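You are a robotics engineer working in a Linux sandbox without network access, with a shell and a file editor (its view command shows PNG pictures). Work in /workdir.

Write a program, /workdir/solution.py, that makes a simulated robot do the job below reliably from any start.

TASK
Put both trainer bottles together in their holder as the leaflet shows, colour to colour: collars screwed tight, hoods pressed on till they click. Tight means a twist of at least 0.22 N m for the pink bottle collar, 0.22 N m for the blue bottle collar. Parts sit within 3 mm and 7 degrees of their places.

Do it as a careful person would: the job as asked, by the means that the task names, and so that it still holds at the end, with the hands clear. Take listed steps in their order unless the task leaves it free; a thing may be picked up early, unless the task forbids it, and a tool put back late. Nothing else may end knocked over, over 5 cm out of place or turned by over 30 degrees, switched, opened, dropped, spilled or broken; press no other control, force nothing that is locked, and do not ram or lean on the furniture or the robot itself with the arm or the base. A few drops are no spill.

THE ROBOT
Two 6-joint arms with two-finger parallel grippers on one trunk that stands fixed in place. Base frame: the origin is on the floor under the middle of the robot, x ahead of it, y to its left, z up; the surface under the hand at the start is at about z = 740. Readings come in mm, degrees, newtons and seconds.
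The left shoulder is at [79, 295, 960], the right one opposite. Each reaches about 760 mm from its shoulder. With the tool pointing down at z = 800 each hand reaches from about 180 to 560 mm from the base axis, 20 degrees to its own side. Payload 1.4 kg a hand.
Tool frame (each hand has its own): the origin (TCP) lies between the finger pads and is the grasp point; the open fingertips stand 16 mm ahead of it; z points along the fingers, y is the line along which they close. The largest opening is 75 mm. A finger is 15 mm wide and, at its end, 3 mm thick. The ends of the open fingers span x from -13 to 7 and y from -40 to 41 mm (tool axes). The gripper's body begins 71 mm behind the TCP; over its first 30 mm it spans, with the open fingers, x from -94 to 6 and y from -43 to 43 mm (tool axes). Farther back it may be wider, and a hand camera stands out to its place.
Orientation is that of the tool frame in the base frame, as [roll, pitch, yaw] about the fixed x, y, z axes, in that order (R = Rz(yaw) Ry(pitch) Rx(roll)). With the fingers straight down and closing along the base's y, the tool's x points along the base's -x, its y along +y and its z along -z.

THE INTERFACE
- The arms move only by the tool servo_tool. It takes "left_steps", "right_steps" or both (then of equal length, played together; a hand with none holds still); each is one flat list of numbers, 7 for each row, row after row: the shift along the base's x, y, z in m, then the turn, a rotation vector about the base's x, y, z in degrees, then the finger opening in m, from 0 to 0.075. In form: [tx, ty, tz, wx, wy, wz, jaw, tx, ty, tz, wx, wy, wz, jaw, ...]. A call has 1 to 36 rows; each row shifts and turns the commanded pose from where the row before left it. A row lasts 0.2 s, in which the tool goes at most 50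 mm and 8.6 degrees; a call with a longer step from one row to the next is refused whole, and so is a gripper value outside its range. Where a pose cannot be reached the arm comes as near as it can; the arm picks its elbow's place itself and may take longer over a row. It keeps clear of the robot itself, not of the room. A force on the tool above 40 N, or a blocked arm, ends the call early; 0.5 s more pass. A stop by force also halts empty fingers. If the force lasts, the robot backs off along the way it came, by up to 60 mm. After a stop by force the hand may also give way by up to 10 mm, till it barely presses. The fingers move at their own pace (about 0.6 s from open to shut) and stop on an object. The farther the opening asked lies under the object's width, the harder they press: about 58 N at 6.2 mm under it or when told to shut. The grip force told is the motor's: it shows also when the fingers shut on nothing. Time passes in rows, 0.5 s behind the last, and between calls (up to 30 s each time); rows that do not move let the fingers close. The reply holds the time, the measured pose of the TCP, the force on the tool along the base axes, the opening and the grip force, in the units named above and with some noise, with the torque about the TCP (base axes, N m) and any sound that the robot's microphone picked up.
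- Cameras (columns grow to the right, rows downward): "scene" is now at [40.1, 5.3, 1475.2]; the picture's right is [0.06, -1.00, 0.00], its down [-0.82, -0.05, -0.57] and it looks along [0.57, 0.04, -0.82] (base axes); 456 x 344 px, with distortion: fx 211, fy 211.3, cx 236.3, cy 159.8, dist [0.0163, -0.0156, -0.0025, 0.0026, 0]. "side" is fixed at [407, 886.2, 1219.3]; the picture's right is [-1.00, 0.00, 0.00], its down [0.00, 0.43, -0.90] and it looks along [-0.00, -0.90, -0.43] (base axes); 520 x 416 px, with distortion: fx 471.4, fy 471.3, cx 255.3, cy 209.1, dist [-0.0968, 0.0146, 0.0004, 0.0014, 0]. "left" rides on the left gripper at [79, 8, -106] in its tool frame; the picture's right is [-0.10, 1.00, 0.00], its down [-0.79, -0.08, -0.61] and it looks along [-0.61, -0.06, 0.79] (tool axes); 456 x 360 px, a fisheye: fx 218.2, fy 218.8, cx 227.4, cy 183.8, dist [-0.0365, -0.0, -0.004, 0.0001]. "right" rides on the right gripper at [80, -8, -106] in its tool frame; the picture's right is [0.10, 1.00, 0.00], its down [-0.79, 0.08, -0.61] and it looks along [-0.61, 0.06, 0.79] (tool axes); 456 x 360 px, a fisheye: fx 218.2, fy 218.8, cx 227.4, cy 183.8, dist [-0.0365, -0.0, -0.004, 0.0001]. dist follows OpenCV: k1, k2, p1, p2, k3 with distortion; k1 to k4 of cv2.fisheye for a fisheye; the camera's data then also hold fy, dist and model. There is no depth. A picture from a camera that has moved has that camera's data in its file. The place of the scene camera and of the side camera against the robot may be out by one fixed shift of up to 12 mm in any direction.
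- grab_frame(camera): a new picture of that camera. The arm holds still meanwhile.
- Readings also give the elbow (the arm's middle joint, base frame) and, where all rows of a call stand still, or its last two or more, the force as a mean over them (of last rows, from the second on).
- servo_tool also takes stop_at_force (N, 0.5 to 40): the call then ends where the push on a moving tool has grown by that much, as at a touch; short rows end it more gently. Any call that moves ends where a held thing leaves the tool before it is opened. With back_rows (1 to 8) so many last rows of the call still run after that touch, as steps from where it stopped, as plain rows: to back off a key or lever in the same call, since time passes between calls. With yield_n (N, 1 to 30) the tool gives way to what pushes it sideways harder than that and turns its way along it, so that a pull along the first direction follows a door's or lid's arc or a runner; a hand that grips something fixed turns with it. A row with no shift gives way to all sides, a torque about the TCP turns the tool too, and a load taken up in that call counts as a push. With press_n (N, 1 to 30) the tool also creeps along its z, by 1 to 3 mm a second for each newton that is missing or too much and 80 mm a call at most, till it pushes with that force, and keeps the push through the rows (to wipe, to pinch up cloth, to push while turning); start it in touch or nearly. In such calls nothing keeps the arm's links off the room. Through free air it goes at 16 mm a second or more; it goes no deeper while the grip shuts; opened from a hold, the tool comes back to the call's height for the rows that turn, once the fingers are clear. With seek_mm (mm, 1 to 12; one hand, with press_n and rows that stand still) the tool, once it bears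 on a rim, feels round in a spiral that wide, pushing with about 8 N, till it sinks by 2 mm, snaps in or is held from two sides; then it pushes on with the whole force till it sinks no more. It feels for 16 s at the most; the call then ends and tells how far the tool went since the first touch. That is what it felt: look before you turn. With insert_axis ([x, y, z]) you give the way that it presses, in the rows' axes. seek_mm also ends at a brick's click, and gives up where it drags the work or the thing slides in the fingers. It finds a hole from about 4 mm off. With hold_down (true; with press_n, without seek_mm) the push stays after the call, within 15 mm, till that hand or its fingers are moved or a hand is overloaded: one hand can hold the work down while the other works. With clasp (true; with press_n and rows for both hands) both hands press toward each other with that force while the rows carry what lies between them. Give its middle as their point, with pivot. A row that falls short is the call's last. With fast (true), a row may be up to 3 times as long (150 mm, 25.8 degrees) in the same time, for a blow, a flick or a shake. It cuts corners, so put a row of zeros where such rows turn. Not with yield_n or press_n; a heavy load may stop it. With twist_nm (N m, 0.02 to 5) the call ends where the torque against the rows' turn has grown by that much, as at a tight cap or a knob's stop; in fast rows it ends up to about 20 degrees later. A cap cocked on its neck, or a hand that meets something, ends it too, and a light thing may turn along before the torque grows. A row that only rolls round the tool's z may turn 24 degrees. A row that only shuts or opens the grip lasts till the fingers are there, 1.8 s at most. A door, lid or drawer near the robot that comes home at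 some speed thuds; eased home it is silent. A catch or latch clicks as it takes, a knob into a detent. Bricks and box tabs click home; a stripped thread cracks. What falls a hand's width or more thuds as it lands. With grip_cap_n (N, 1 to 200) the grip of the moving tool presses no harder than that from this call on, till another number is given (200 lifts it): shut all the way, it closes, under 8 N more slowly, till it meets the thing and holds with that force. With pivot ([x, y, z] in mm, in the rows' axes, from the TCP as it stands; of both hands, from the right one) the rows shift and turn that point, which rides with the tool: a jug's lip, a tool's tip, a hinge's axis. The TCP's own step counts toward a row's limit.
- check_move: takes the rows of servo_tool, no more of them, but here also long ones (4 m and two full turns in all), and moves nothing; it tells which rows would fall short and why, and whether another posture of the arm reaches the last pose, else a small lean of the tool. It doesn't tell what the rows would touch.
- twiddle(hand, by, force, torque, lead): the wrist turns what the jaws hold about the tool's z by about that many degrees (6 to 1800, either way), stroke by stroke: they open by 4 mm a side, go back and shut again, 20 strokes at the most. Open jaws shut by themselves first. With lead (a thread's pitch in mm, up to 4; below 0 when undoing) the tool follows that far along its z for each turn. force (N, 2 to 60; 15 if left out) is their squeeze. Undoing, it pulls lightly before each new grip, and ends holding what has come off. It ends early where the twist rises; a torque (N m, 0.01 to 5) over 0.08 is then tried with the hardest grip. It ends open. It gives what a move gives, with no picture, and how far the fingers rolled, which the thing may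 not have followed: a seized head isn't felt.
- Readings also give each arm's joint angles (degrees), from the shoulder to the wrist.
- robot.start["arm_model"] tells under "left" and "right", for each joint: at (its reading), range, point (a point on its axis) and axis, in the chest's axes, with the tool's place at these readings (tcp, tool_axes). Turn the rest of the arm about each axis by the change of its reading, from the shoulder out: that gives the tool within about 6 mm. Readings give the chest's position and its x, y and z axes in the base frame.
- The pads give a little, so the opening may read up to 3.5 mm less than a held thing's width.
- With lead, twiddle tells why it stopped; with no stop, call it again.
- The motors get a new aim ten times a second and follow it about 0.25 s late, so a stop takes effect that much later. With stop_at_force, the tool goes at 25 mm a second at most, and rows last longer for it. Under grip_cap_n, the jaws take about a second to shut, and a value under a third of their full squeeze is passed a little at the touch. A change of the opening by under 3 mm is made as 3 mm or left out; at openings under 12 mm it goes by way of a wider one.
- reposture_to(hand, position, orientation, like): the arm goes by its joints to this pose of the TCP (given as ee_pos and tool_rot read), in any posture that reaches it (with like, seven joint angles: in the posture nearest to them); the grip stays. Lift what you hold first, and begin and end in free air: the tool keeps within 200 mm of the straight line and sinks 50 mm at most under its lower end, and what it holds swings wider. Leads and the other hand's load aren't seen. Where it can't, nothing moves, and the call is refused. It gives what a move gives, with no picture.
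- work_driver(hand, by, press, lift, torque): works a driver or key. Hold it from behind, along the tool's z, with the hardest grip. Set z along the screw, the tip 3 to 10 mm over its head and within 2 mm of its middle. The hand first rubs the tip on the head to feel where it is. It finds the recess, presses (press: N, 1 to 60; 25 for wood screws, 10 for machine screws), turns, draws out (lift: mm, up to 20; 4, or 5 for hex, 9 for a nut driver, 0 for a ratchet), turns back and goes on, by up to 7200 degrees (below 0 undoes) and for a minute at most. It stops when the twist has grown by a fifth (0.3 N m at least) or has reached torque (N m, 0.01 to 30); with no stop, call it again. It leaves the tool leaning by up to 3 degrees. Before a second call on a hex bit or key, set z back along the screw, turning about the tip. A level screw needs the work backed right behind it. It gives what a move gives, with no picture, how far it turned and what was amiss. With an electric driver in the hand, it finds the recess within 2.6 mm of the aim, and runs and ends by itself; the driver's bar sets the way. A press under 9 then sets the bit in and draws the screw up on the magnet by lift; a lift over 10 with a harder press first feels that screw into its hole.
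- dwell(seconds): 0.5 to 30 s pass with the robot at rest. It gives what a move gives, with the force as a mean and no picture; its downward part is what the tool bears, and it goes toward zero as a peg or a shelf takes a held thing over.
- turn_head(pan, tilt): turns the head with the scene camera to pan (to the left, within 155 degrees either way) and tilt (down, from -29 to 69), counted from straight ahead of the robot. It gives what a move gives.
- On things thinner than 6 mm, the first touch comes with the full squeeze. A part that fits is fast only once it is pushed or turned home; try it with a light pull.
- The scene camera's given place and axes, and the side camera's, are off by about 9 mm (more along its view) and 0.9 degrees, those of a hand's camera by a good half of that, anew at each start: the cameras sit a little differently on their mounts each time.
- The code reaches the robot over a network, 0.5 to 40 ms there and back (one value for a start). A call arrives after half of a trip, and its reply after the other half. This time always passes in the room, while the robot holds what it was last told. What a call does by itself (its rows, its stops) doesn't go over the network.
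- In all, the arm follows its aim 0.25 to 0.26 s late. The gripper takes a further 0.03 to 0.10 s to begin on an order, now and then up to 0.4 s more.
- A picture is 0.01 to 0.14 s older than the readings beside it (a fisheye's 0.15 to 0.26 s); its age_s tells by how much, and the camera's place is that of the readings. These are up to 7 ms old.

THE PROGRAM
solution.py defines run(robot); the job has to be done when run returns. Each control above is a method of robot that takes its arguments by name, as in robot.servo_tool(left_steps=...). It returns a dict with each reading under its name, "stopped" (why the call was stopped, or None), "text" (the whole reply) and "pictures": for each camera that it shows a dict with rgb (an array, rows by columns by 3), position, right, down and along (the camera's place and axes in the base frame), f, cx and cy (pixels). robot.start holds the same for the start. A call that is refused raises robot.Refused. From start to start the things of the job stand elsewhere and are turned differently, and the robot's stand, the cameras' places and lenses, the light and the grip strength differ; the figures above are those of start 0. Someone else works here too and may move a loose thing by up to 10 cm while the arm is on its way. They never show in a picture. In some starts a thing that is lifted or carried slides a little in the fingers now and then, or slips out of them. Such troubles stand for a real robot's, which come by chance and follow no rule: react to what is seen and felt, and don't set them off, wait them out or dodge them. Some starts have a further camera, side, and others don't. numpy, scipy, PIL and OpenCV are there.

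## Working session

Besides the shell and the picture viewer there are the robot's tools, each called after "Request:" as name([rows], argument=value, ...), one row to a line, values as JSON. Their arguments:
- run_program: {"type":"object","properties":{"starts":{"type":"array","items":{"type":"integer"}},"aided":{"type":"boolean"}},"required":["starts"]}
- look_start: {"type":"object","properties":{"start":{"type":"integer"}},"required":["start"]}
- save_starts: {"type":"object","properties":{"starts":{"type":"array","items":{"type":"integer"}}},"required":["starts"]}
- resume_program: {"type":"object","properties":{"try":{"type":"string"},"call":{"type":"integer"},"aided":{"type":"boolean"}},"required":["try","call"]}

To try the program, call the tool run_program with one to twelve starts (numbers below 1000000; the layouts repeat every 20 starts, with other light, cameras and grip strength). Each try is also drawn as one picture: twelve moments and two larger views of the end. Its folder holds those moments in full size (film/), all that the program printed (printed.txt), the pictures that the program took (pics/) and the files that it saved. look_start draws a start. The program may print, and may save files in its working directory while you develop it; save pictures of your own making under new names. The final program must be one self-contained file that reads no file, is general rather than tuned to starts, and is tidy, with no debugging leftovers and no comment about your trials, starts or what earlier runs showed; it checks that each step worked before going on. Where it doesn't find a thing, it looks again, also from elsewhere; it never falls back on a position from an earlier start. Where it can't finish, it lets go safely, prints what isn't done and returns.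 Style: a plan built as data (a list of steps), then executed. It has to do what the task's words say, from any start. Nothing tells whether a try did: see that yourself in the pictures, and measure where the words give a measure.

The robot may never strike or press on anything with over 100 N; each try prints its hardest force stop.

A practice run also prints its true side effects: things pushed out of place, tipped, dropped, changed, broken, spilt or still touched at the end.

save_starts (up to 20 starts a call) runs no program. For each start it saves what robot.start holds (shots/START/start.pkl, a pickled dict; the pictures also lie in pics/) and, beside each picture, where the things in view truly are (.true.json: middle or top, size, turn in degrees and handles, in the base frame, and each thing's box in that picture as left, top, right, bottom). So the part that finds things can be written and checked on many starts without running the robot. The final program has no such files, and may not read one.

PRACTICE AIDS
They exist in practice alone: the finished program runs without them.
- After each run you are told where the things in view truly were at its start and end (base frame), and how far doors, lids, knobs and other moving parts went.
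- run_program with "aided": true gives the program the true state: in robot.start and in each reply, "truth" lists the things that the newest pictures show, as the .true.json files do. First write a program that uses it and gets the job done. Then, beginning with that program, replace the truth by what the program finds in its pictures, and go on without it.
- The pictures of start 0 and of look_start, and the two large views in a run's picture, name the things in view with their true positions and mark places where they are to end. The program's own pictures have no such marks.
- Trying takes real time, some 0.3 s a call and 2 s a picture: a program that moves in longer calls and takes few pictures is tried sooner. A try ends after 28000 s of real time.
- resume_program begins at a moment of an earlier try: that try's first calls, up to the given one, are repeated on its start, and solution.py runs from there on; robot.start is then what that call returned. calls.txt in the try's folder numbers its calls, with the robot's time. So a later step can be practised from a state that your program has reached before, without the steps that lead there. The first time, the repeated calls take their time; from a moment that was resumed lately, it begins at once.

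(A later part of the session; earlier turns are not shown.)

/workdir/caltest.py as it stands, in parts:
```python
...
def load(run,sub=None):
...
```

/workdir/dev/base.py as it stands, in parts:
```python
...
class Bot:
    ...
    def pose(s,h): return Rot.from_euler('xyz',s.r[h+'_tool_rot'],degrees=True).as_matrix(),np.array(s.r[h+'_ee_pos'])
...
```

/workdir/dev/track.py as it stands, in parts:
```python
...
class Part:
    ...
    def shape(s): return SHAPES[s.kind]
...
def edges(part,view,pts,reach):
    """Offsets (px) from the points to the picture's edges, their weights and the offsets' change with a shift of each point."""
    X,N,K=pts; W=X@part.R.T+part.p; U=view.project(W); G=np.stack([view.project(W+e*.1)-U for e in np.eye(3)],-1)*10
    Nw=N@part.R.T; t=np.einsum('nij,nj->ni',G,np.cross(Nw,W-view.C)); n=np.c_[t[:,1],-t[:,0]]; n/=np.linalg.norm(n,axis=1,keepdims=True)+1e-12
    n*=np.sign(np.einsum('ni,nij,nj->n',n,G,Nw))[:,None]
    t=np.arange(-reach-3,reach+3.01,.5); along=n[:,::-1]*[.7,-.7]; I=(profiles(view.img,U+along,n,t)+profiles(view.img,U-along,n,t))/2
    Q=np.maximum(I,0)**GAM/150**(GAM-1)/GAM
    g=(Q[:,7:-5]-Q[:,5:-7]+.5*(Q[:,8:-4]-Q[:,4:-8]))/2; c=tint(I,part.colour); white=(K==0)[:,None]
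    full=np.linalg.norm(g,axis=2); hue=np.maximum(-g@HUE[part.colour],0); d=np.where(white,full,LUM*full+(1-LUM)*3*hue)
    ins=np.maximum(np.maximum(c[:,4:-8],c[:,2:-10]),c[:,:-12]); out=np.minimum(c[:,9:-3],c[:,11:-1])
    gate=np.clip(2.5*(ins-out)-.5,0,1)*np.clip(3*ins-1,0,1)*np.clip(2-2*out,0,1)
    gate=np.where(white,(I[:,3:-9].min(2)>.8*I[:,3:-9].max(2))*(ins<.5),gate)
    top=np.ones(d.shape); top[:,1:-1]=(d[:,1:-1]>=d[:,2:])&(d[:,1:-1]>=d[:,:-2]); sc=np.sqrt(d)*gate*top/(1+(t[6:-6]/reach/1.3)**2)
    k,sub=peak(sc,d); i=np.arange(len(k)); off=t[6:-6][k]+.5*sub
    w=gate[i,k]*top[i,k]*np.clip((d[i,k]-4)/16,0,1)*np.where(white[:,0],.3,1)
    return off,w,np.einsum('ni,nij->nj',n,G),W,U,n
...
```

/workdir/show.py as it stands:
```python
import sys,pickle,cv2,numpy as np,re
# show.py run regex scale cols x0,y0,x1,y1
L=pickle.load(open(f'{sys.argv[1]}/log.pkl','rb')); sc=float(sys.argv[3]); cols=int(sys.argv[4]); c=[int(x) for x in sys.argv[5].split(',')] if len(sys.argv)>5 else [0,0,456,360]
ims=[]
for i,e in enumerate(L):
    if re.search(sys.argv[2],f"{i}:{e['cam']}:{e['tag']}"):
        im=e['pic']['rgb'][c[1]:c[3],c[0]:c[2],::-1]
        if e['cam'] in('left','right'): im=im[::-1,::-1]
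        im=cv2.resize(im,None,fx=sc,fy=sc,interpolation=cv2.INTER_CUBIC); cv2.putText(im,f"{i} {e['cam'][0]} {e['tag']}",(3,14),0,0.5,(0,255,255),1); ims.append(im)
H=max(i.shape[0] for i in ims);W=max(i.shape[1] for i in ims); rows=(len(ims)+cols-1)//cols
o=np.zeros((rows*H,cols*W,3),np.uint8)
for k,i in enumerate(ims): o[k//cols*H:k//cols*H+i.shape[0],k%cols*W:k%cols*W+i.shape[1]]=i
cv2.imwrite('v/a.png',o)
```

View /workdir/start0/pics/000_scene.png

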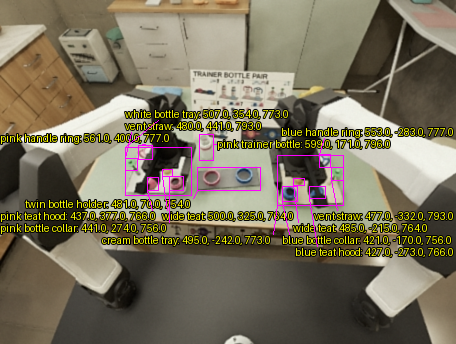

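View /workdir/v/a.png

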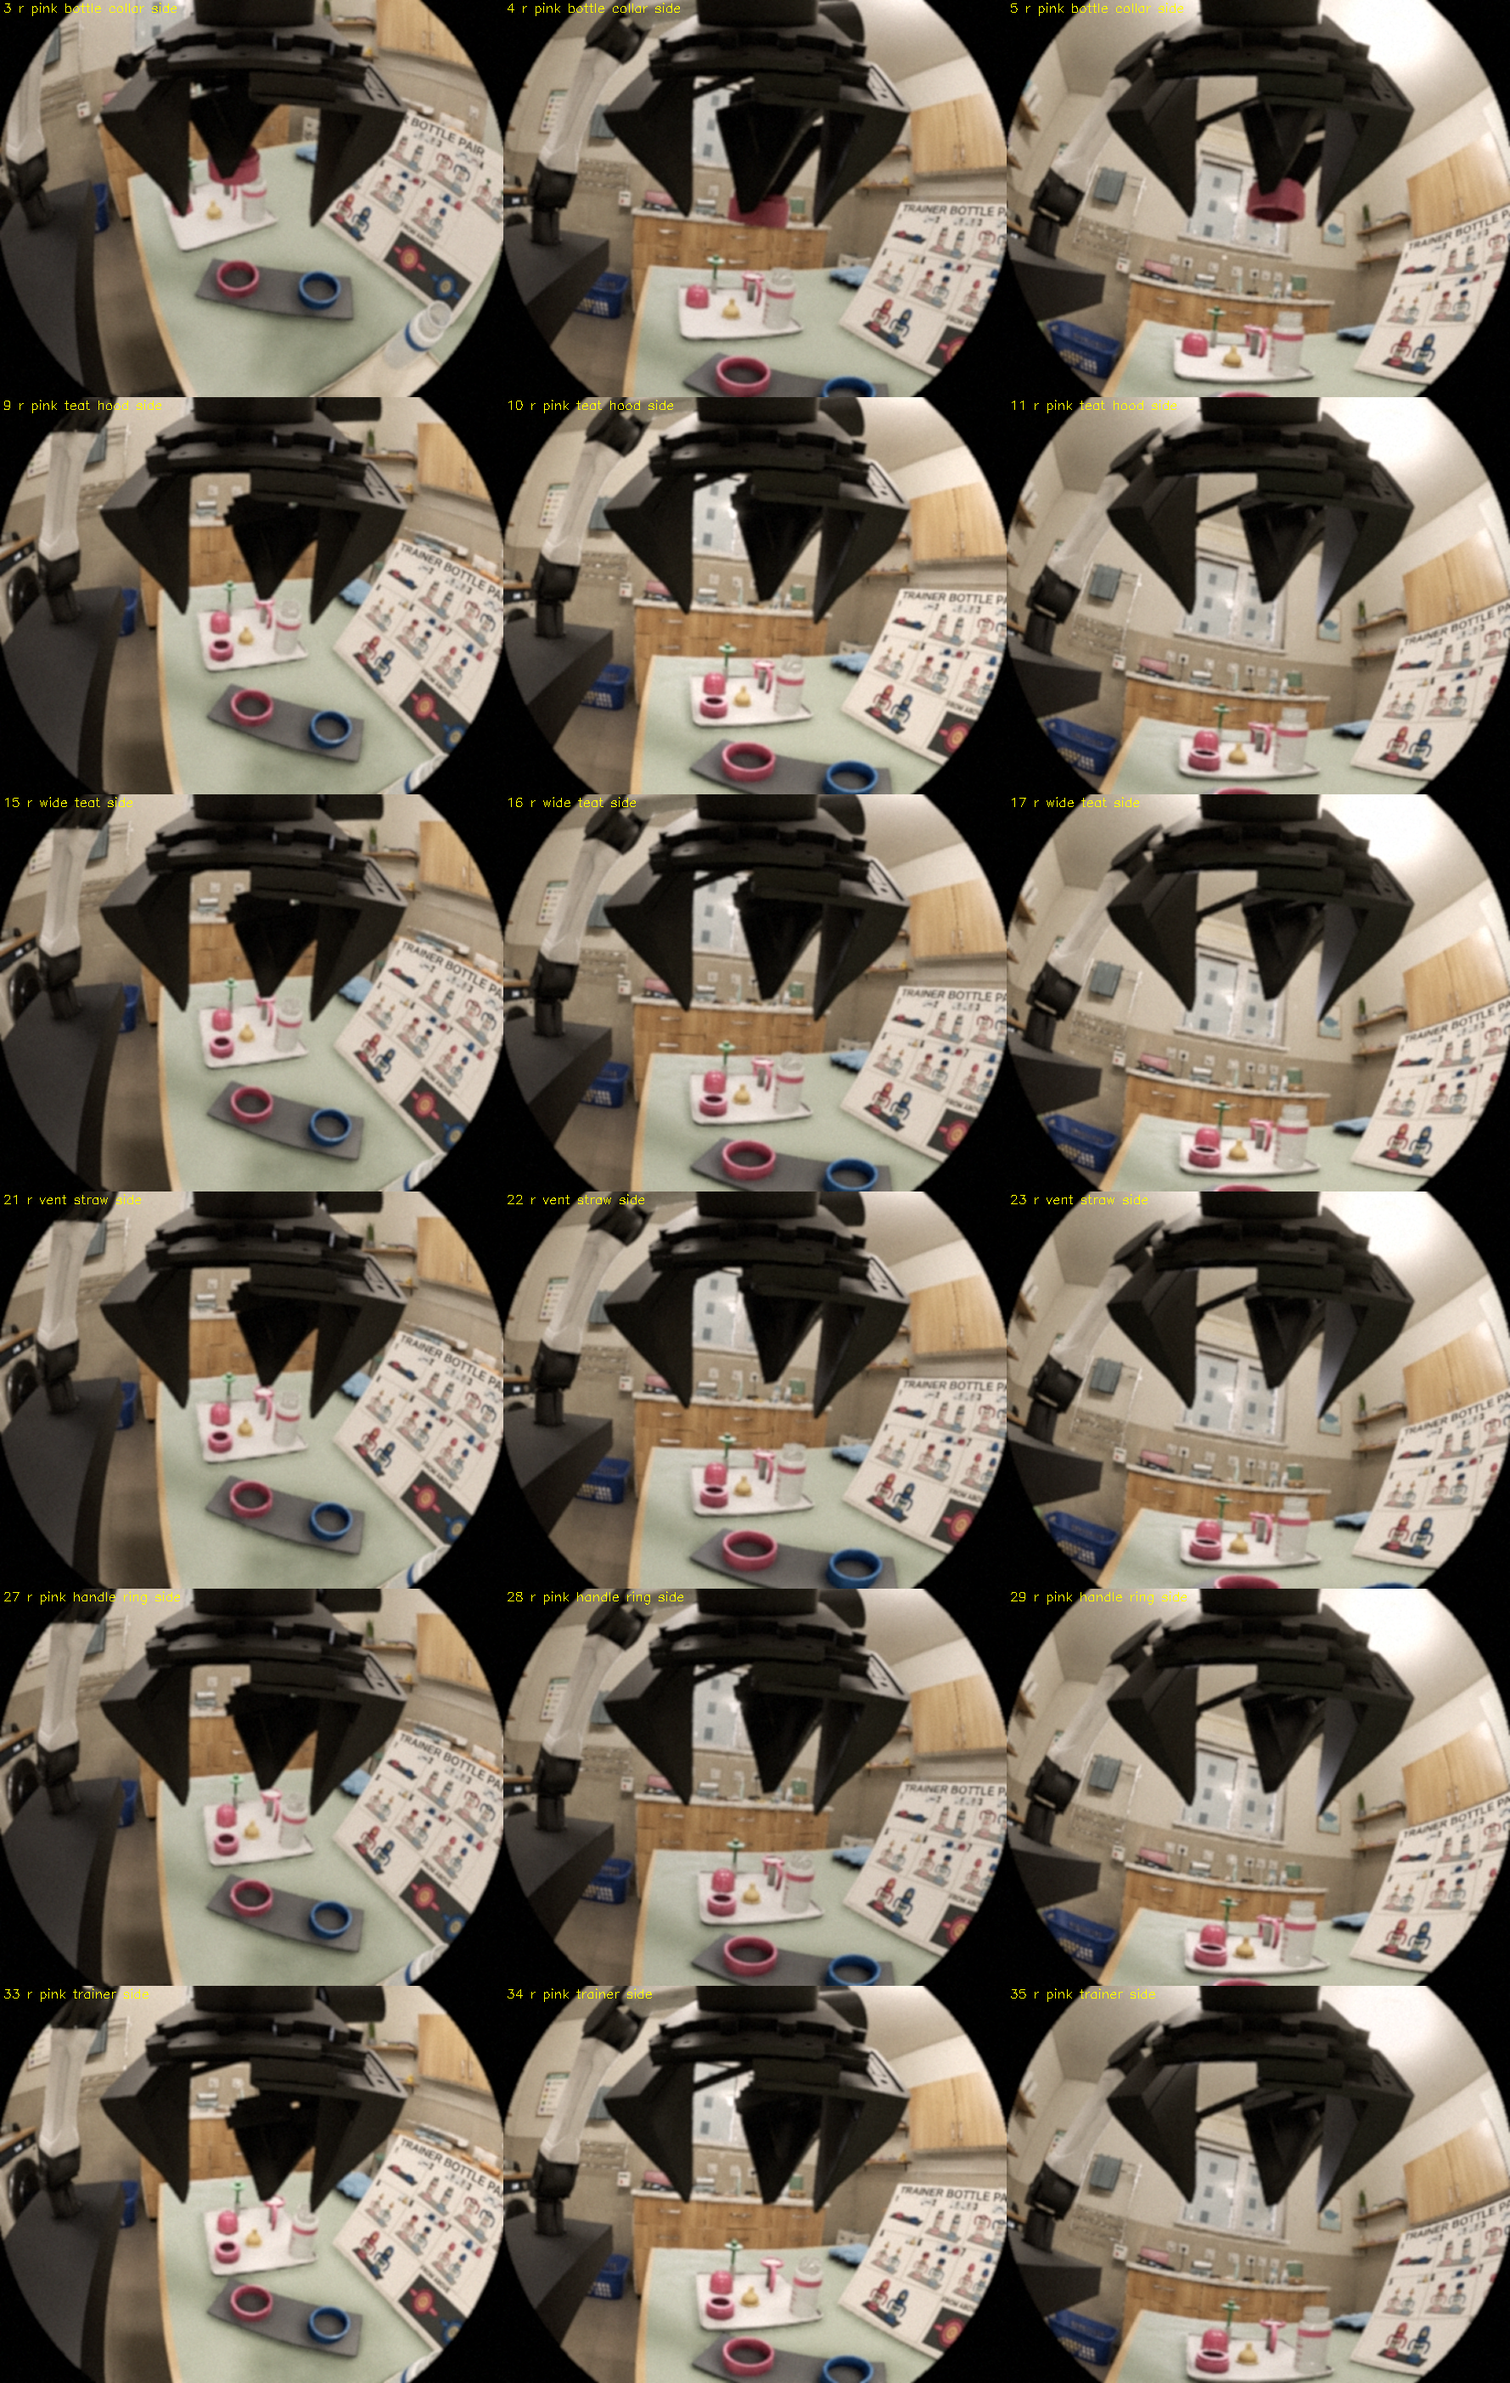

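```bash
cd /workdir; cat caltest.py; cat runs/004_start1/solution.py; python3 - <<'E'
import pickle,numpy as np
L=pickle.load(open('runs/004_start1/log.pkl','rb'))
print([(i,e['cam'][0],e['tag']) for i,e in enumerate(L)])
e=L[5]; print({k:v for k,v in e['pic'].items() if k!='rgb'}); print(e['r'])
E
head -30 runs/005_start1/calls.txt | cut -c1-200
```

```text
import sys,time; sys.path.insert(0,'dev')
from calib import *
np.set_printoptions(precision=2,suppress=True,linewidth=190)
def load(run,sub=None):
    s=int(run.split('start')[1]); st=pickle.load(open(f'shots/{s}/start.pkl','rb'))
    L=[e for e in pickle.load(open(f'runs/{run}/log.pkl','rb')) if e['cam'] in SIDE and e['tag']=='cal']
    if sub is not None: L=L[sub]
    arms={h:Arm(h,st) for h in SIDE}
    for h in SIDE: q=arms[h].fit_mount([(e['pic']['rgb'],e['r'][h+'_gripper_width']) for e in L if e['cam']==h])
    V=[(e['cam'],read_joints(e['r'],e['cam']),*features(e['pic']['rgb'],arms[e['cam']],75)) for e in L]
    D,r,cov=calibrate(arms,V)
    return arms,L,V,D,r,cov
if __name__=='__main__':
  U=np.r_[[57.3]*9,[1]*3,[57.3]*4]
  for run in sys.argv[1:]:
    for sub in (None,slice(0,None,3),slice(1,None,3)):
        t=time.time(); arms,L,V,D,r,cov=load(run,sub); print(run,len(L),len(r),np.median(abs(r)).round(2),D.std(0)*U[6:12],round(time.time()-t))
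        for h in SIDE: print('  ',arms[h].x*U)
        if sub is None:
            print('  sd',np.sqrt(np.diag(cov))[:16]*U); ref=arms; refV=V
            for e,v,d in zip(L,V,D): R,C=arms[v[0]].camera(v[1]); e['R']=expm(d[:3])@R; e['C']=C+d[3:]
            pickle.dump((arms,L),open(f'runs/{run}/cal.pkl','wb'))
        else:
            E=np.array([np.r_[57.3*logm(arms[h].tool(a)[0]@ref[h].tool(a)[0].T),arms[h].tool(a)[1]-ref[h].tool(a)[1]] for h,a,_,_ in refV]); print('  diff mean',E.mean(0),'sd',E.std(0))
import sys; sys.path.insert(0,'/workdir/dev')
from base import *
def run(robot):
    b=Bot(robot); rng=np.random.default_rng(1)
    park={h:fk(h,np.radians([SIDE[h]*45,0,100,60,0,0])) for h in SIDE}
    for h in SIDE: b.jmove(h,*park[h])
    b.snap('scene')
    for h in SIDE:
        s=SIDE[h]
        for j in (75,50,25,0,75):
            b.play(h,[],jaw=j,hold=4); b.snap(h,'jaw')
        for x,y,z,yaw,tilt in [(350,330,960,0,0),(400,330,920,0,20),(450,300,900,20,35),(450,300,900,-30,35),(480,250,900,0,10),(420,300,900,70,0),(420,300,900,-70,0),(400,300,900,-60,30),(400,300,900,60,30),(300,300,900,0,-10),
                               (400,150,900,-30,20),(450,50,900,-35,35),(500,0,950,-35,45),(500,0,950,0,45),(500,0,950,-70,45),(400,0,900,-30,0),(300,0,900,-40,10),(300,100,900,30,0),(350,100,900,-110,0),(350,400,950,10,30),(520,400,900,10,20),(520,400,900,80,0),(350,330,960,0,0)]:
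            R=tool(yaw*s,tilt); p=np.array([x,y*s+40,z])
            if margin(ik(h,R,p))<3: print('skip',h,x,y,z,yaw,tilt); continue
            b.line(h,R,p) if 0 else b.jmove(h,R,p)
            R1,p1=b.pose(h); print(h,(p1-p).round(1),np.degrees(logm(R1@R.T)).round(1),b.r[h+'_contact_force'],b.r[h+'_wrist_torque'])
            b.snap(h,'cal')
        b.jmove(h,*park[h])
    b.save()
[(0, 's', ''), (1, 'l', 'jaw'), (2, 'l', 'jaw'), (3, 'l', 'jaw'), (4, 'l', 'jaw'), (5, 'l', 'jaw'), (6, 'l', 'cal'), (7, 'l', 'cal'), (8, 'l', 'cal'), (9, 'l', 'cal'), (10, 'l', 'cal'), (11, 'l', 'cal'), (12, 'l', 'cal'), (13, 'l', 'cal'), (14, 'l', 'cal'), (15, 'l', 'cal'), (16, 'l', 'cal'), (17, 'l', 'cal'), (18, 'l', 'cal'), (19, 'l', 'cal'), (20, 'l', 'cal'), (21, 'l', 'cal'), (22, 'l', 'cal'), (23, 'l', 'cal'), (24, 'l', 'cal'), (25, 'l', 'cal'), (26, 'l', 'cal'), (27, 'l', 'cal'), (28, 'r', 'jaw'), (29, 'r', 'jaw'), (30, 'r', 'jaw'), (31, 'r', 'jaw'), (32, 'r', 'jaw'), (33, 'r', 'cal'), (34, 'r', 'cal'), (35, 'r', 'cal'), (36, 'r', 'cal'), (37, 'r', 'cal'), (38, 'r', 'cal'), (39, 'r', 'cal'), (40, 'r', 'cal'), (41, 'r', 'cal'), (42, 'r', 'cal'), (43, 'r', 'cal'), (44, 'r', 'cal'), (45, 'r', 'cal'), (46, 'r', 'cal'), (47, 'r', 'cal'), (48, 'r', 'cal'), (49, 'r', 'cal'), (50, 'r', 'cal'), (51, 'r', 'cal'), (52, 'r', 'cal'), (53, 'r', 'cal'), (54, 'r', 'cal')]
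{'position': array([ 198. ,  447.7, 1073.9]), 'right': array([-0.6398,  0.7678,  0.0332]), 'down': array([0.4324, 0.3239, 0.8415]), 'along': array([ 0.6353,  0.5529, -0.5392]), 'f': 218.2, 'cx': 227.4, 'cy': 183.8, 'fy': 218.8, 'dist': array([-0.0365, -0.    , -0.004 ,  0.0001]), 'model': 'fisheye', 'age_s': 0.222}
{'stopped': None, 'time_s': 18.7, 'left_ee_pos': [280.9, 520.8, 999.5], 'left_tool_rot': [180.0, 19.7, -134.9], 'left_contact_force': [-0.2, 1.2, -0.2], 'left_wrist_torque': [0.0, -0.02, -0.01], 'left_gripper_width': 74.9, 'left_grip_force': 0.1, 'left_joint angles': [-45.0, 0.2, 0.0, 99.8, 60.3, 90.1, 0.2], 'left_elbow': [75.0, 315.0, 1224.3], 'right_ee_pos': [280.2, -521.9, 1000.0], 'right_tool_rot': [-180.0, 19.8, 134.7], 'right_contact_force': [0.9, -1.0, 1.2], 'right_wrist_torque': [0.0, 0.05, 0.01], 'right_gripper_width': 74.9, 'right_grip_force': 0.1, 'right_joint angles': [-45.2, 0.2, 0.0, 99.7, 60.3, 90.0, 0.1], 'right_elbow': [75.0, -315.0, 1224.1], 'chest position': [-0.1, 0.0, 960.1], 'chest axes': [[1.0, 0.0, 0.0], [0.0, 1.0, 0.0], [0.0, 0.0, 1.0]], 'head pan, tilt': [6.9, 60.0], "left joints allow a turn about the tool's z of": [120.0, -120.0], "right joints allow a turn about the tool's z of": [120.0, -120.0], 'left_mean force': [-0.33, 0.06, -0.53], 'right_mean force': [1.17, -1.14, 0.55]}
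1 2.2 s servo_tool
2 3.1 s servo_tool
3 4.8 s servo_tool
4 5.8 s servo_tool
5 5.8 s grab_frame
6 7.5 s servo_tool
7 8.5 s servo_tool
8 9.4 s servo_tool
9 9.4 s grab_frame
10 13.2 s servo_tool
11 16.9 s servo_tool
12 16.9 s grab_frame
13 18.4 s servo_tool
14 21.2 s servo_tool
15 24.9 s servo_tool
16 24.9 s grab_frame
17 29.3 s servo_tool
18 29.3 s grab_frame
19 33.4 s servo_tool
20 33.5 s grab_frame
21 41.2 s servo_tool
22 44.0 s servo_tool
23 45.1 s servo_tool
24 47.2 s servo_tool
25 48.1 s servo_tool
26 49.1 s servo_tool
27 50.4 s servo_tool
28 51.9 s servo_tool
29 54.1 s servo_tool
30 55.0 s servo_tool
```

```bash
mkdir -p /workdir/src; cd /workdir/src
cat > a_geometry.py <<'E'
"""Puts two trainer bottles together in their holder.

The hand cameras find the parts by their outlines, and the same measurements calibrate the arms.
Each step of PLAN is planned round the things on the table, steered by sight and checked.
Lengths are in mm and angles in radians, unless a name or a docstring says degrees.
"""
import itertools
from dataclasses import dataclass

import cv2
import numpy as np
from scipy.spatial.transform import Rotation

cv2.setNumThreads(1)

# ---------------------------------------------------------------- geometry and kinematics

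UP = np.array([0., 0., 1.])
TABLE = 740.
SIDE = {"left": 1, "right": -1}
OTHER = {"left": "right", "right": "left"}
JOINT_LOW = np.radians([-148, -88, 25, -88, -88, -118])
JOINT_HIGH = np.radians([148, 118, 175, 88, 88, 118])
WRIST_TO_TCP = np.array([44, 0, 166.3])
UPPER_ARM, FOREARM, WRIST = 264., np.array([-60., 0., 245.]), 74.
OPEN = 75.


def rx(a):
    c, s = np.cos(a), np.sin(a)
    return np.array([[1, 0, 0], [0, c, -s], [0, s, c]])


def ry(a):
    c, s = np.cos(a), np.sin(a)
    return np.array([[c, 0, s], [0, 1, 0], [-s, 0, c]])


def rz(a):
    c, s = np.cos(a), np.sin(a)
    return np.array([[c, -s, 0], [s, c, 0], [0, 0, 1]])


def expm(v):
    return cv2.Rodrigues(np.asarray(v, float))[0]


def logm(R):
    return Rotation.from_matrix(R).as_rotvec()


def skew(v):
    return np.array([[0, -v[2], v[1]], [v[2], 0, -v[0]], [-v[1], v[0], 0]])


def norm(v):
    return np.linalg.norm(v, axis=-1)


def unit(v):
    return v / (norm(v)[..., None] + 1e-12)


def wrap(a, period=2 * np.pi):
    return (a + period / 2) % period - period / 2


def turns(axes, points):
    """Twists (columns, about the origin) of turns about the axes through the points."""
    return np.r_[axes.T, np.cross(points, axes).T]


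def shifts(axes):
    return np.r_[0 * axes.T, axes.T]


def about(point):
    """Takes a twist about the origin to the turn and the shift of a point."""
    A = np.eye(6)
    A[3:, :3] = -skew(point)
    return A


@dataclass
class Pose:
    R: np.ndarray
    p: np.ndarray

    def __matmul__(self, other):
        return Pose(self.R @ other.R, self.p + self.R @ other.p)

    def inverse(self):
        return Pose(self.R.T, -self.R.T @ self.p)

    def apply(self, X):
        return X @ self.R.T + self.p

    def local(self, X):
        return (X - self.p) @ self.R

    def moved(self, shift):
        return Pose(self.R, self.p + shift)

    def turned(self, R, centre):
        return Pose(R @ self.R, centre + R @ (self.p - centre))

    def nudged(self, step):
        return Pose(expm(step[:3]) @ self.R, self.p + step[3:])

    def gap(self, goal):
        """The step that nudges this pose to the goal."""
        return np.r_[logm(goal.R @ self.R.T), goal.p - self.p]

    @property
    def yaw(self):
        return np.arctan2(self.R[1, 0], self.R[0, 0])

    @property
    def lean(self):
        """Degrees between the z axis and the vertical."""
        return np.degrees(np.arccos(np.clip(self.R[2, 2], -1, 1)))


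def pointing(yaw, tilt):
    """Tool axes with the fingers tilted from straight down toward a heading, both in degrees."""
    return rz(np.radians(yaw)) @ ry(np.radians(180 - tilt))


def shoulder(hand):
    return np.array([60., 300. * SIDE[hand], 960.])


def forward(hand, q):
    """The tool's pose, and a point and the direction of each joint's axis."""
    R = rz(q[0])
    points, axes = [shoulder(hand), shoulder(hand) + 20 * R[:, 0]], [UP] + [R[:, 1]] * 3
    for angle, link in zip(q[1:4], (UPPER_ARM * UP, FOREARM, WRIST * UP)):
        R = R @ ry(angle)
        points.append(points[-1] + R @ link)
    R1 = R @ rx(q[4]) @ rz(q[5])
    return (Pose(R1, points[-1] + R1 @ WRIST_TO_TCP), np.array(points + points[-1:]),
            np.array(axes + [R[:, 0], R1[:, 2]]))


def inverse(hand, pose):
    """Joint angles for a tool pose, or None where it is out of reach."""
    w = pose.p - pose.R @ WRIST_TO_TCP - shoulder(hand)
    heading = np.arctan2(w[1], w[0])
    L = rz(-heading) @ pose.R
    pitch = np.arctan2(L[0, 2], L[2, 2]) % (2 * np.pi)
    swing = -np.arcsin(np.clip(L[1, 2], -1, 1))
    M = rx(-swing) @ ry(-pitch) @ L
    out = np.hypot(w[0], w[1]) - 20 - WRIST * np.sin(pitch)
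    up = w[2] - WRIST * np.cos(pitch)
    fore = norm(FOREARM)
    c = (out ** 2 + up ** 2 - UPPER_ARM ** 2 - fore ** 2) / (2 * UPPER_ARM * fore)
    if abs(c) > 1:
        return None
    bend = np.arccos(c)
    lift = np.arctan2(out, up) - np.arctan2(fore * np.sin(bend), UPPER_ARM + fore * c)
    elbow = bend + np.arctan2(-FOREARM[0], FOREARM[2])
    return np.array([heading, lift, elbow, pitch - lift - elbow, swing, np.arctan2(M[1, 0], M[0, 0])])


def joint_room(q):
    """Degrees left to the nearest joint limit."""
    return -99. if q is None else np.degrees(min((q - JOINT_LOW).min(), (JOINT_HIGH - q).min()))


def read_pose(reading, hand):
    R = Rotation.from_euler("xyz", reading[hand + "_tool_rot"], degrees=True).as_matrix()
    return Pose(R, np.array(reading[hand + "_ee_pos"], float))


def read_joints(reading, hand):
    s, a = SIDE[hand], reading[hand + "_joint angles"]
    return np.radians([-s * a[0], a[1], a[3], a[4], -s * (a[5] - 90), -s * a[6]])


E
cat > b_arm.py <<'E'
# ---------------------------------------------------------------- the arms and their cameras

FINGER_FRONT, FINGER_TIP = 7.1, 15.5
FINGER_THICKNESS = ([-72, -62, -50, -35, -20, -12, -4, 5, 15], [28, 27.5, 23.35, 17.18, 10.86, 7.49, 5.86, 4.3, 2.5])
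FINGER_BACK = ([-72, -45, -35, -25, -15, -5, 5, 15], [-80, -48.12, -40.49, -33.64, -27.12, -20.77, -13.78, -4.33])
LINK_WEIGHTS = np.array([14.4, 9.6, 4.6, 3.9, 6.9])


class Lens:
    """A fisheye lens."""

    def __init__(self, picture):
        self.f = np.array([picture["f"], picture["fy"]])
        self.centre = np.array([picture["cx"], picture["cy"]])
        self.k = np.array(picture["dist"], float)
        self.size = picture["rgb"].shape[:2]
        v, u = np.indices(self.size)
        self.lit = ((np.hypot(u - self.centre[0], v - self.centre[1]) < self.f[0])
                    & (u > 3) & (v > 3) & (u < self.size[1] - 4) & (v < self.size[0] - 4))

    def stretch(self, angle):
        a, k = np.minimum(angle * angle, 2.2), self.k
        return 1 + a * (k[0] + a * (k[1] + a * (k[2] + a * k[3])))

    def project(self, X):
        r = np.hypot(X[..., 0], X[..., 1]) + 1e-9
        angle = np.arctan2(r, X[..., 2])
        return X[..., :2] * (angle * self.stretch(angle) / r)[..., None] * self.f + self.centre

    def rays(self, pixels):
        m = (pixels - self.centre) / self.f
        angle = r = norm(m)[..., None] + 1e-12
        for _ in range(8):
            angle = r / self.stretch(angle)
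        return np.concatenate([m * np.sin(angle) / r, np.cos(angle)], -1)


def sample(image, pixels, how=cv2.INTER_LINEAR):
    pixels = pixels.astype(np.float32)
    return cv2.remap(image, pixels[..., 0], pixels[..., 1], how, borderMode=cv2.BORDER_REPLICATE)


def peaks(score, strength):
    """For each row the column of the best score, and the fraction of a column to the strength's crest."""
    k = score[:, 1:-1].argmax(1) + 1
    a, b, c = (strength[np.arange(len(k)), k + d] for d in (-1, 0, 1))
    return k, np.clip(.5 * (a - c) / np.minimum(a - 2 * b + c, -1e-3), -1, 1)


class Arm:
    """Tells where the tool and its camera truly are at given joint readings.

    The errors x are: joint offsets, sag under gravity, shift and tilt of the arm's foot,
    turn and shift of the camera on its mount, and a small rest that changes with the posture.
    """
    OFFSET, SAG, FOOT, TILT, MOUNT, REST = (slice(0, 6), slice(6, 10), slice(10, 13), slice(13, 15),
                                            slice(15, 21), slice(21, 27))
    SIZE = 27
    MEAN = np.r_[np.zeros(6), np.radians([.05, .05, .42, .42]), np.zeros(17)]
    SPREAD = np.r_[np.radians([1.5, 1.5, 1.5, 3, 3, 3, .04, .08, .15, .3]), 10, 7, 6,
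                   np.radians([.7, .7, .45, .45, .45]), 6, 6, 6, np.radians([.12] * 3), .6, .6, .6]

    def __init__(self, hand, start):
        picture = start["pictures"][hand]
        u, _, v = np.linalg.svd(np.array([picture["right"], picture["down"], picture["along"]], float).T)
        self.hand, self.lens, self.x = hand, Lens(picture), self.MEAN.copy()
        self.nominal_mount = read_pose(start, hand).inverse() @ Pose(u @ v, np.array(picture["position"], float))
        self.q, self.jaw = read_joints(start, hand), start[hand + "_gripper_width"]

    def gravity(self, q):
        """Torques (N m) of the arm's weight on the four joints that sag."""
        tool, points, axes = forward(self.hand, q)
        centres = np.r_[(points[1:4] + points[2:5]) / 2, [points[4], points[4] + 80 * tool.R[:, 2]]]
        arms = np.array([LINK_WEIGHTS[j - 1:] @ (centres[j - 1:] - points[j]) for j in range(1, 5)]) / 1000
        return arms[:, 0] * axes[1:5, 1] - arms[:, 1] * axes[1:5, 0]

    def bend(self, q):
        return self.x[self.OFFSET] + np.r_[0, self.x[self.SAG] * self.gravity(q), 0]

    def foot(self):
        level = Pose(np.eye(3), self.x[self.FOOT])
        return level.turned(expm(np.r_[self.x[self.TILT], 0]), shoulder(self.hand))

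    def tool(self, q=None):
        q = self.q if q is None else q
        return (self.foot() @ forward(self.hand, q + self.bend(q))[0]).nudged(self.x[self.REST])

    def mount(self):
        return self.nominal_mount.nudged(self.x[self.MOUNT])

    def camera(self, q=None):
        return self.tool(q) @ self.mount()

    def joints_for(self, pose):
        """The joint readings at which the tool truly has this pose, or None."""
        true = inverse(self.hand, self.foot().inverse() @ pose.nudged(-self.x[self.REST]))
        return None if true is None else true - self.bend(true - self.x[self.OFFSET])

    def twists(self, q=None):
        """How the tool and the camera move with each of the errors."""
        q = self.q if q is None else q
        tool, points, axes = forward(self.hand, q + self.bend(q))
        J = np.zeros((6, self.SIZE))
        J[:, self.OFFSET] = turns(axes, points + self.x[self.FOOT])
        J[:, self.SAG] = J[:, 1:5] * self.gravity(q)
        J[:, self.FOOT] = shifts(np.eye(3))
        J[:, self.TILT] = turns(np.eye(3)[:2], shoulder(self.hand))
        tool = self.tool(q)
        J[:, self.REST] = np.c_[turns(np.eye(3), tool.p), shifts(np.eye(3))]
        K = J.copy()
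        K[:, self.MOUNT] = np.c_[turns(tool.R.T, tool.apply(self.mount().p)), shifts(tool.R.T)]
        return J, K

    def finger_edges(self, jaw, mount):
        """Pixels on the fingers' outline in the hand's own camera, and their outward normals."""
        zo, zi = np.linspace(13, -48, 40), np.linspace(13, -40, 24)
        pixels, normals = [], []
        for side in (1, -1):
            outer = np.c_[FINGER_FRONT + 0 * zo, side * (jaw / 2 + np.interp(zo, *FINGER_THICKNESS)), zo]
            inner = np.c_[np.interp(zi, *FINGER_BACK), side * jaw / 2 + 0 * zi, zi]
            tip = np.array([[FINGER_FRONT, side * (jaw / 2 + 1.25), FINGER_TIP]] * 4)
            outer, inner, tip = (self.lens.project(mount.local(X)) for X in (outer, inner, tip))
            for line, outward in ((outer, side), (inner, -side)):
                n = np.gradient(line, axis=0)[:, ::-1] * [1, -1]
                pixels.append(line)
                normals.append(n * np.sign(n[:, :1]) * outward)
            pixels.append(tip)
            normals.append(tip - (outer[3] + inner[2]) / 2)
        return np.concatenate(pixels), unit(np.concatenate(normals))

    def fit_mount(self, shots):
        """Places the camera on the hand by the outline of the dark fingers; returns the fit's information."""
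        prior = np.diag(self.SPREAD[self.MOUNT] ** -2.)
        greys = [shot.rgb.mean(2, dtype=np.float32) for shot in shots]
        for reach in (26, 22, 18, 12, 8, 5, 3, 2, 2, 2):
            H, b, mount = prior.copy(), -prior @ self.x[self.MOUNT], self.mount()
            for grey, shot in zip(greys, shots):
                U, n = self.finger_edges(shot.jaw, mount)
                t = np.arange(-reach - 3, reach + 3.01, .5)
                I = sample(grey, U[:, None] + n[:, None] * t[:, None], cv2.INTER_CUBIC)
                rise = I[:, 7:-5] - I[:, 5:-7]
                score = rise * (I[:, 2:-10] < np.median(grey[270:290, 200:250]) + 45)
                k, fraction = peaks(score, rise)
                off = t[6:-6][k] + .5 * fraction
                w = np.clip((score[np.arange(len(k)), k] - 8) / 30, 0, 1) / (1 + (4 * off / reach) ** 2)
                J = np.array([((self.finger_edges(shot.jaw, mount.nudged(e * 1e-4))[0] - U) * n).sum(1) / 1e-4
                              for e in np.eye(6)])
                H += 4 * (J * w) @ J.T / len(shots)
                b += 4 * J @ (w * off) / len(shots)
            self.x[self.MOUNT] += np.linalg.solve(H, b)
        return H

    def gripper_mask(self, jaw, grow):
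        """The pixels of the hand's own camera that its gripper covers."""
        mask, z = np.zeros(self.lens.size, np.uint8), np.linspace(16, -72, 23)
        y = np.linspace(-70, 70, 15)
        palm = self.lens.project(self.mount().local(np.c_[FINGER_FRONT + 0 * y, y, -58 + 0 * y]))
        polygons = [np.r_[palm, [[palm[-1, 0], len(mask)], [palm[0, 0], len(mask)]]]]
        for side in (1, -1):
            outer = np.c_[FINGER_FRONT + 0 * z, side * (jaw / 2 + np.interp(z, *FINGER_THICKNESS)), z]
            for x in (np.interp(z, *FINGER_BACK), FINGER_FRONT + 0 * z):
                inner = np.c_[x, side * jaw / 2 + 0 * z, z]
                polygons.append(self.lens.project(self.mount().local(np.r_[outer, inner[::-1]])))
        for polygon in polygons:
            cv2.fillPoly(mask, [np.round(polygon).astype(np.int32)], 1)
        return cv2.dilate(mask, np.ones((2 * grow + 1,) * 2, np.uint8)) > 0


@dataclass
class Shot:
    """A picture of a hand's camera, with the arm's joints and the opening of its fingers."""
    arm: Arm
    rgb: np.ndarray
    q: np.ndarray
    jaw: float


def matched_rays(shots):
    """Features that two shots share: the shots' numbers and the rays in their cameras."""
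    rays, codes, pairs = [], [], []
    for shot in shots:
        free = shot.arm.lens.lit & ~shot.arm.gripper_mask(shot.jaw, 6)
        grey = cv2.cvtColor(shot.rgb, cv2.COLOR_RGB2GRAY)
        keys, code = cv2.SIFT_create(contrastThreshold=.015).detectAndCompute(grey, free.astype(np.uint8))
        small = np.array([key.size < 10 for key in keys])
        rays.append(shot.arm.lens.rays(np.array([key.pt for key in keys])[small] - .25))
        codes.append(np.sqrt(code[small] / code[small].sum(1, keepdims=True)))
    for i, j in itertools.combinations(range(len(shots)), 2):
        alike = codes[i] @ codes[j].T
        best, two = alike.argmax(1), 1 - np.partition(alike, -2, axis=1)[:, -2:]
        sure = (alike.argmax(0)[best] == np.arange(len(best))) & (two[:, 1] < .6 * two[:, 0])
        if sure.sum() > 12:
            pairs.append((np.full(sure.sum(), i), np.full(sure.sum(), j), rays[i][sure], rays[j][best[sure]]))
    return [np.concatenate(column) for column in zip(*pairs)]


def calibrate(arms, shots):
    """Fits the arms' errors so that the rays of shared features meet; returns their covariance."""
    n, size = len(shots), len(arms) * Arm.SIZE
    prior = np.diag(np.r_[np.tile(Arm.SPREAD, len(arms)), np.tile(Arm.SPREAD[Arm.REST], n)] ** -2.)
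    for k, arm in enumerate(arms):
        own = slice(k * Arm.SIZE + Arm.MOUNT.start, k * Arm.SIZE + Arm.MOUNT.stop)
        prior[own, own] = arm.fit_mount([shot for shot in shots if shot.arm is arm])
    I, J, rays_i, rays_j = matched_rays(shots)
    change, rows = np.zeros(size + 6 * n), np.arange(len(I))
    for scale in (15, 10, 8, 5, 4, 3, 2, 2, 1.5, 1, 1, .7, .7, .6, .6, .6):
        G, cameras = np.zeros((n, 6, len(change))), []
        for i, shot in enumerate(shots):
            k, rest = arms.index(shot.arm) * Arm.SIZE, slice(size + 6 * i, size + 6 * i + 6)
            cameras.append((shot.arm.tool(shot.q).nudged(change[rest])) @ shot.arm.mount())
            moves = about(cameras[-1].p) @ shot.arm.twists(shot.q)[1]
            G[i, :, k:k + Arm.REST.start], G[i, :, rest] = moves[:, :Arm.REST.start], moves[:, Arm.REST]
        R, C = np.array([c.R for c in cameras]), np.array([c.p for c in cameras])
        a, b, t = np.einsum("nij,nj->ni", R[I], rays_i), np.einsum("nij,nj->ni", R[J], rays_j), C[I] - C[J]
        ta, tb, tt = ((t * v).sum(1, keepdims=True) for v in (a, b, t))
        span = np.sqrt(2 * tt - ta ** 2 - tb ** 2) + 1e-6
        miss = (t * np.cross(a, b)).sum(1, keepdims=True) / span
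        f = miss / span
        along = np.cross(a, b) - f * (2 * t - ta * a - tb * b)
        M = np.zeros((len(I), n, 6))
        M[rows, I] = np.c_[np.cross(a, np.cross(b, t)) + f * ta * np.cross(a, t), along] / span
        M[rows, J] = np.c_[np.cross(b, np.cross(t, a)) + f * tb * np.cross(b, t), -along] / span
        focal, G = arms[0].lens.f[0], G.reshape(6 * n, -1)
        M, miss = focal * M.reshape(len(I), -1), focal * miss[:, 0]
        w = ((tt > 25 ** 2) & (span ** 2 > .1 * tt))[:, 0] / (1 + (miss / scale) ** 2) ** (1 + .5 * (scale < 2))
        w /= (2 * scale) ** 2
        H = G.T @ ((M.T * w) @ M) @ G + prior
        step = -np.linalg.solve(H, G.T @ (M.T @ (w * miss)) + prior @ change)
        change += step
        for k, arm in enumerate(arms):
            arm.x += step[k * Arm.SIZE:(k + 1) * Arm.SIZE]
    return np.linalg.inv(H)[:size, :size]


E
cat > ../build.py <<'E'
import glob,sys
src=''.join(open(f).read() for f in sorted(glob.glob('/workdir/src/[a-z]_*.py'))).rstrip()+'\n'
open('/workdir/dev/sol.py','w').write(src)
if len(sys.argv)>1 and sys.argv[1]=='final': open('/workdir/solution.py','w').write(src)
elif len(sys.argv)>1: open('/workdir/solution.py','w').write(src+'\n\n'+''.join(open(f).read() for f in sys.argv[1:]))
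E
cd ..; python3 build.py; cat errfit2.py | head -40
```

```text
import sys; sys.path.insert(0,'dev')
from calib import *
from scipy.optimize import least_squares
np.set_printoptions(precision=2,suppress=True,linewidth=190)
U=np.r_[[57.3]*9,[1]*3,[57.3]*4]
for run in sys.argv[1:]:
  arms,L=pickle.load(open(f'runs/{run}/cal.pkl','rb')); P=pickle.load(open(f'runs/{run}/poses1.pkl','rb'))
  for h in SIDE:
    arm=arms[h]; D=[(read_joints(e['r'],h),R,C,np.linalg.cholesky(np.linalg.inv(np.linalg.inv(I)+np.diag([.0012**2]*3+[.4**2]*3))).T) for e,(R,C,I) in zip(L,P) if e['cam']==h]
    for mode in(0,1):
      def res(y):
        out=[]
        for a,R,C,W in D:
            R0,C0=arm.camera(a,y[:16]/U); B=np.array([60,300*SIDE[h],960]); G=expm(np.r_[y[19:21],0]/57.3*mode); R0=G@R0; C0=G@(C0-B)+B+y[16:19]*mode; out.append(np.r_[logm(R@R0.T),C-C0])
        return np.array(out)
      f=lambda y:np.r_[np.concatenate([d[3]@r for d,r in zip(D,res(y))]),np.linalg.cholesky(arm.info).T@(y[:16]/U-arm.mean),y[16:]/[10,10,10,1,1]]
      r=least_squares(f,np.r_[arm.x*U,np.zeros(5)],loss='soft_l1'); e=res(r.x)*U[6:12]
      print(run,h,mode,r.x,'cost',r.cost.round(),'med',np.median(abs(e),0))
```

```bash
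cd /workdir; python3 show.py runs/005_start1 '^(18|19|24|25|30|31|12|13|6):' 2.2 3 100,60,360,290
```

```text
(no output)
```

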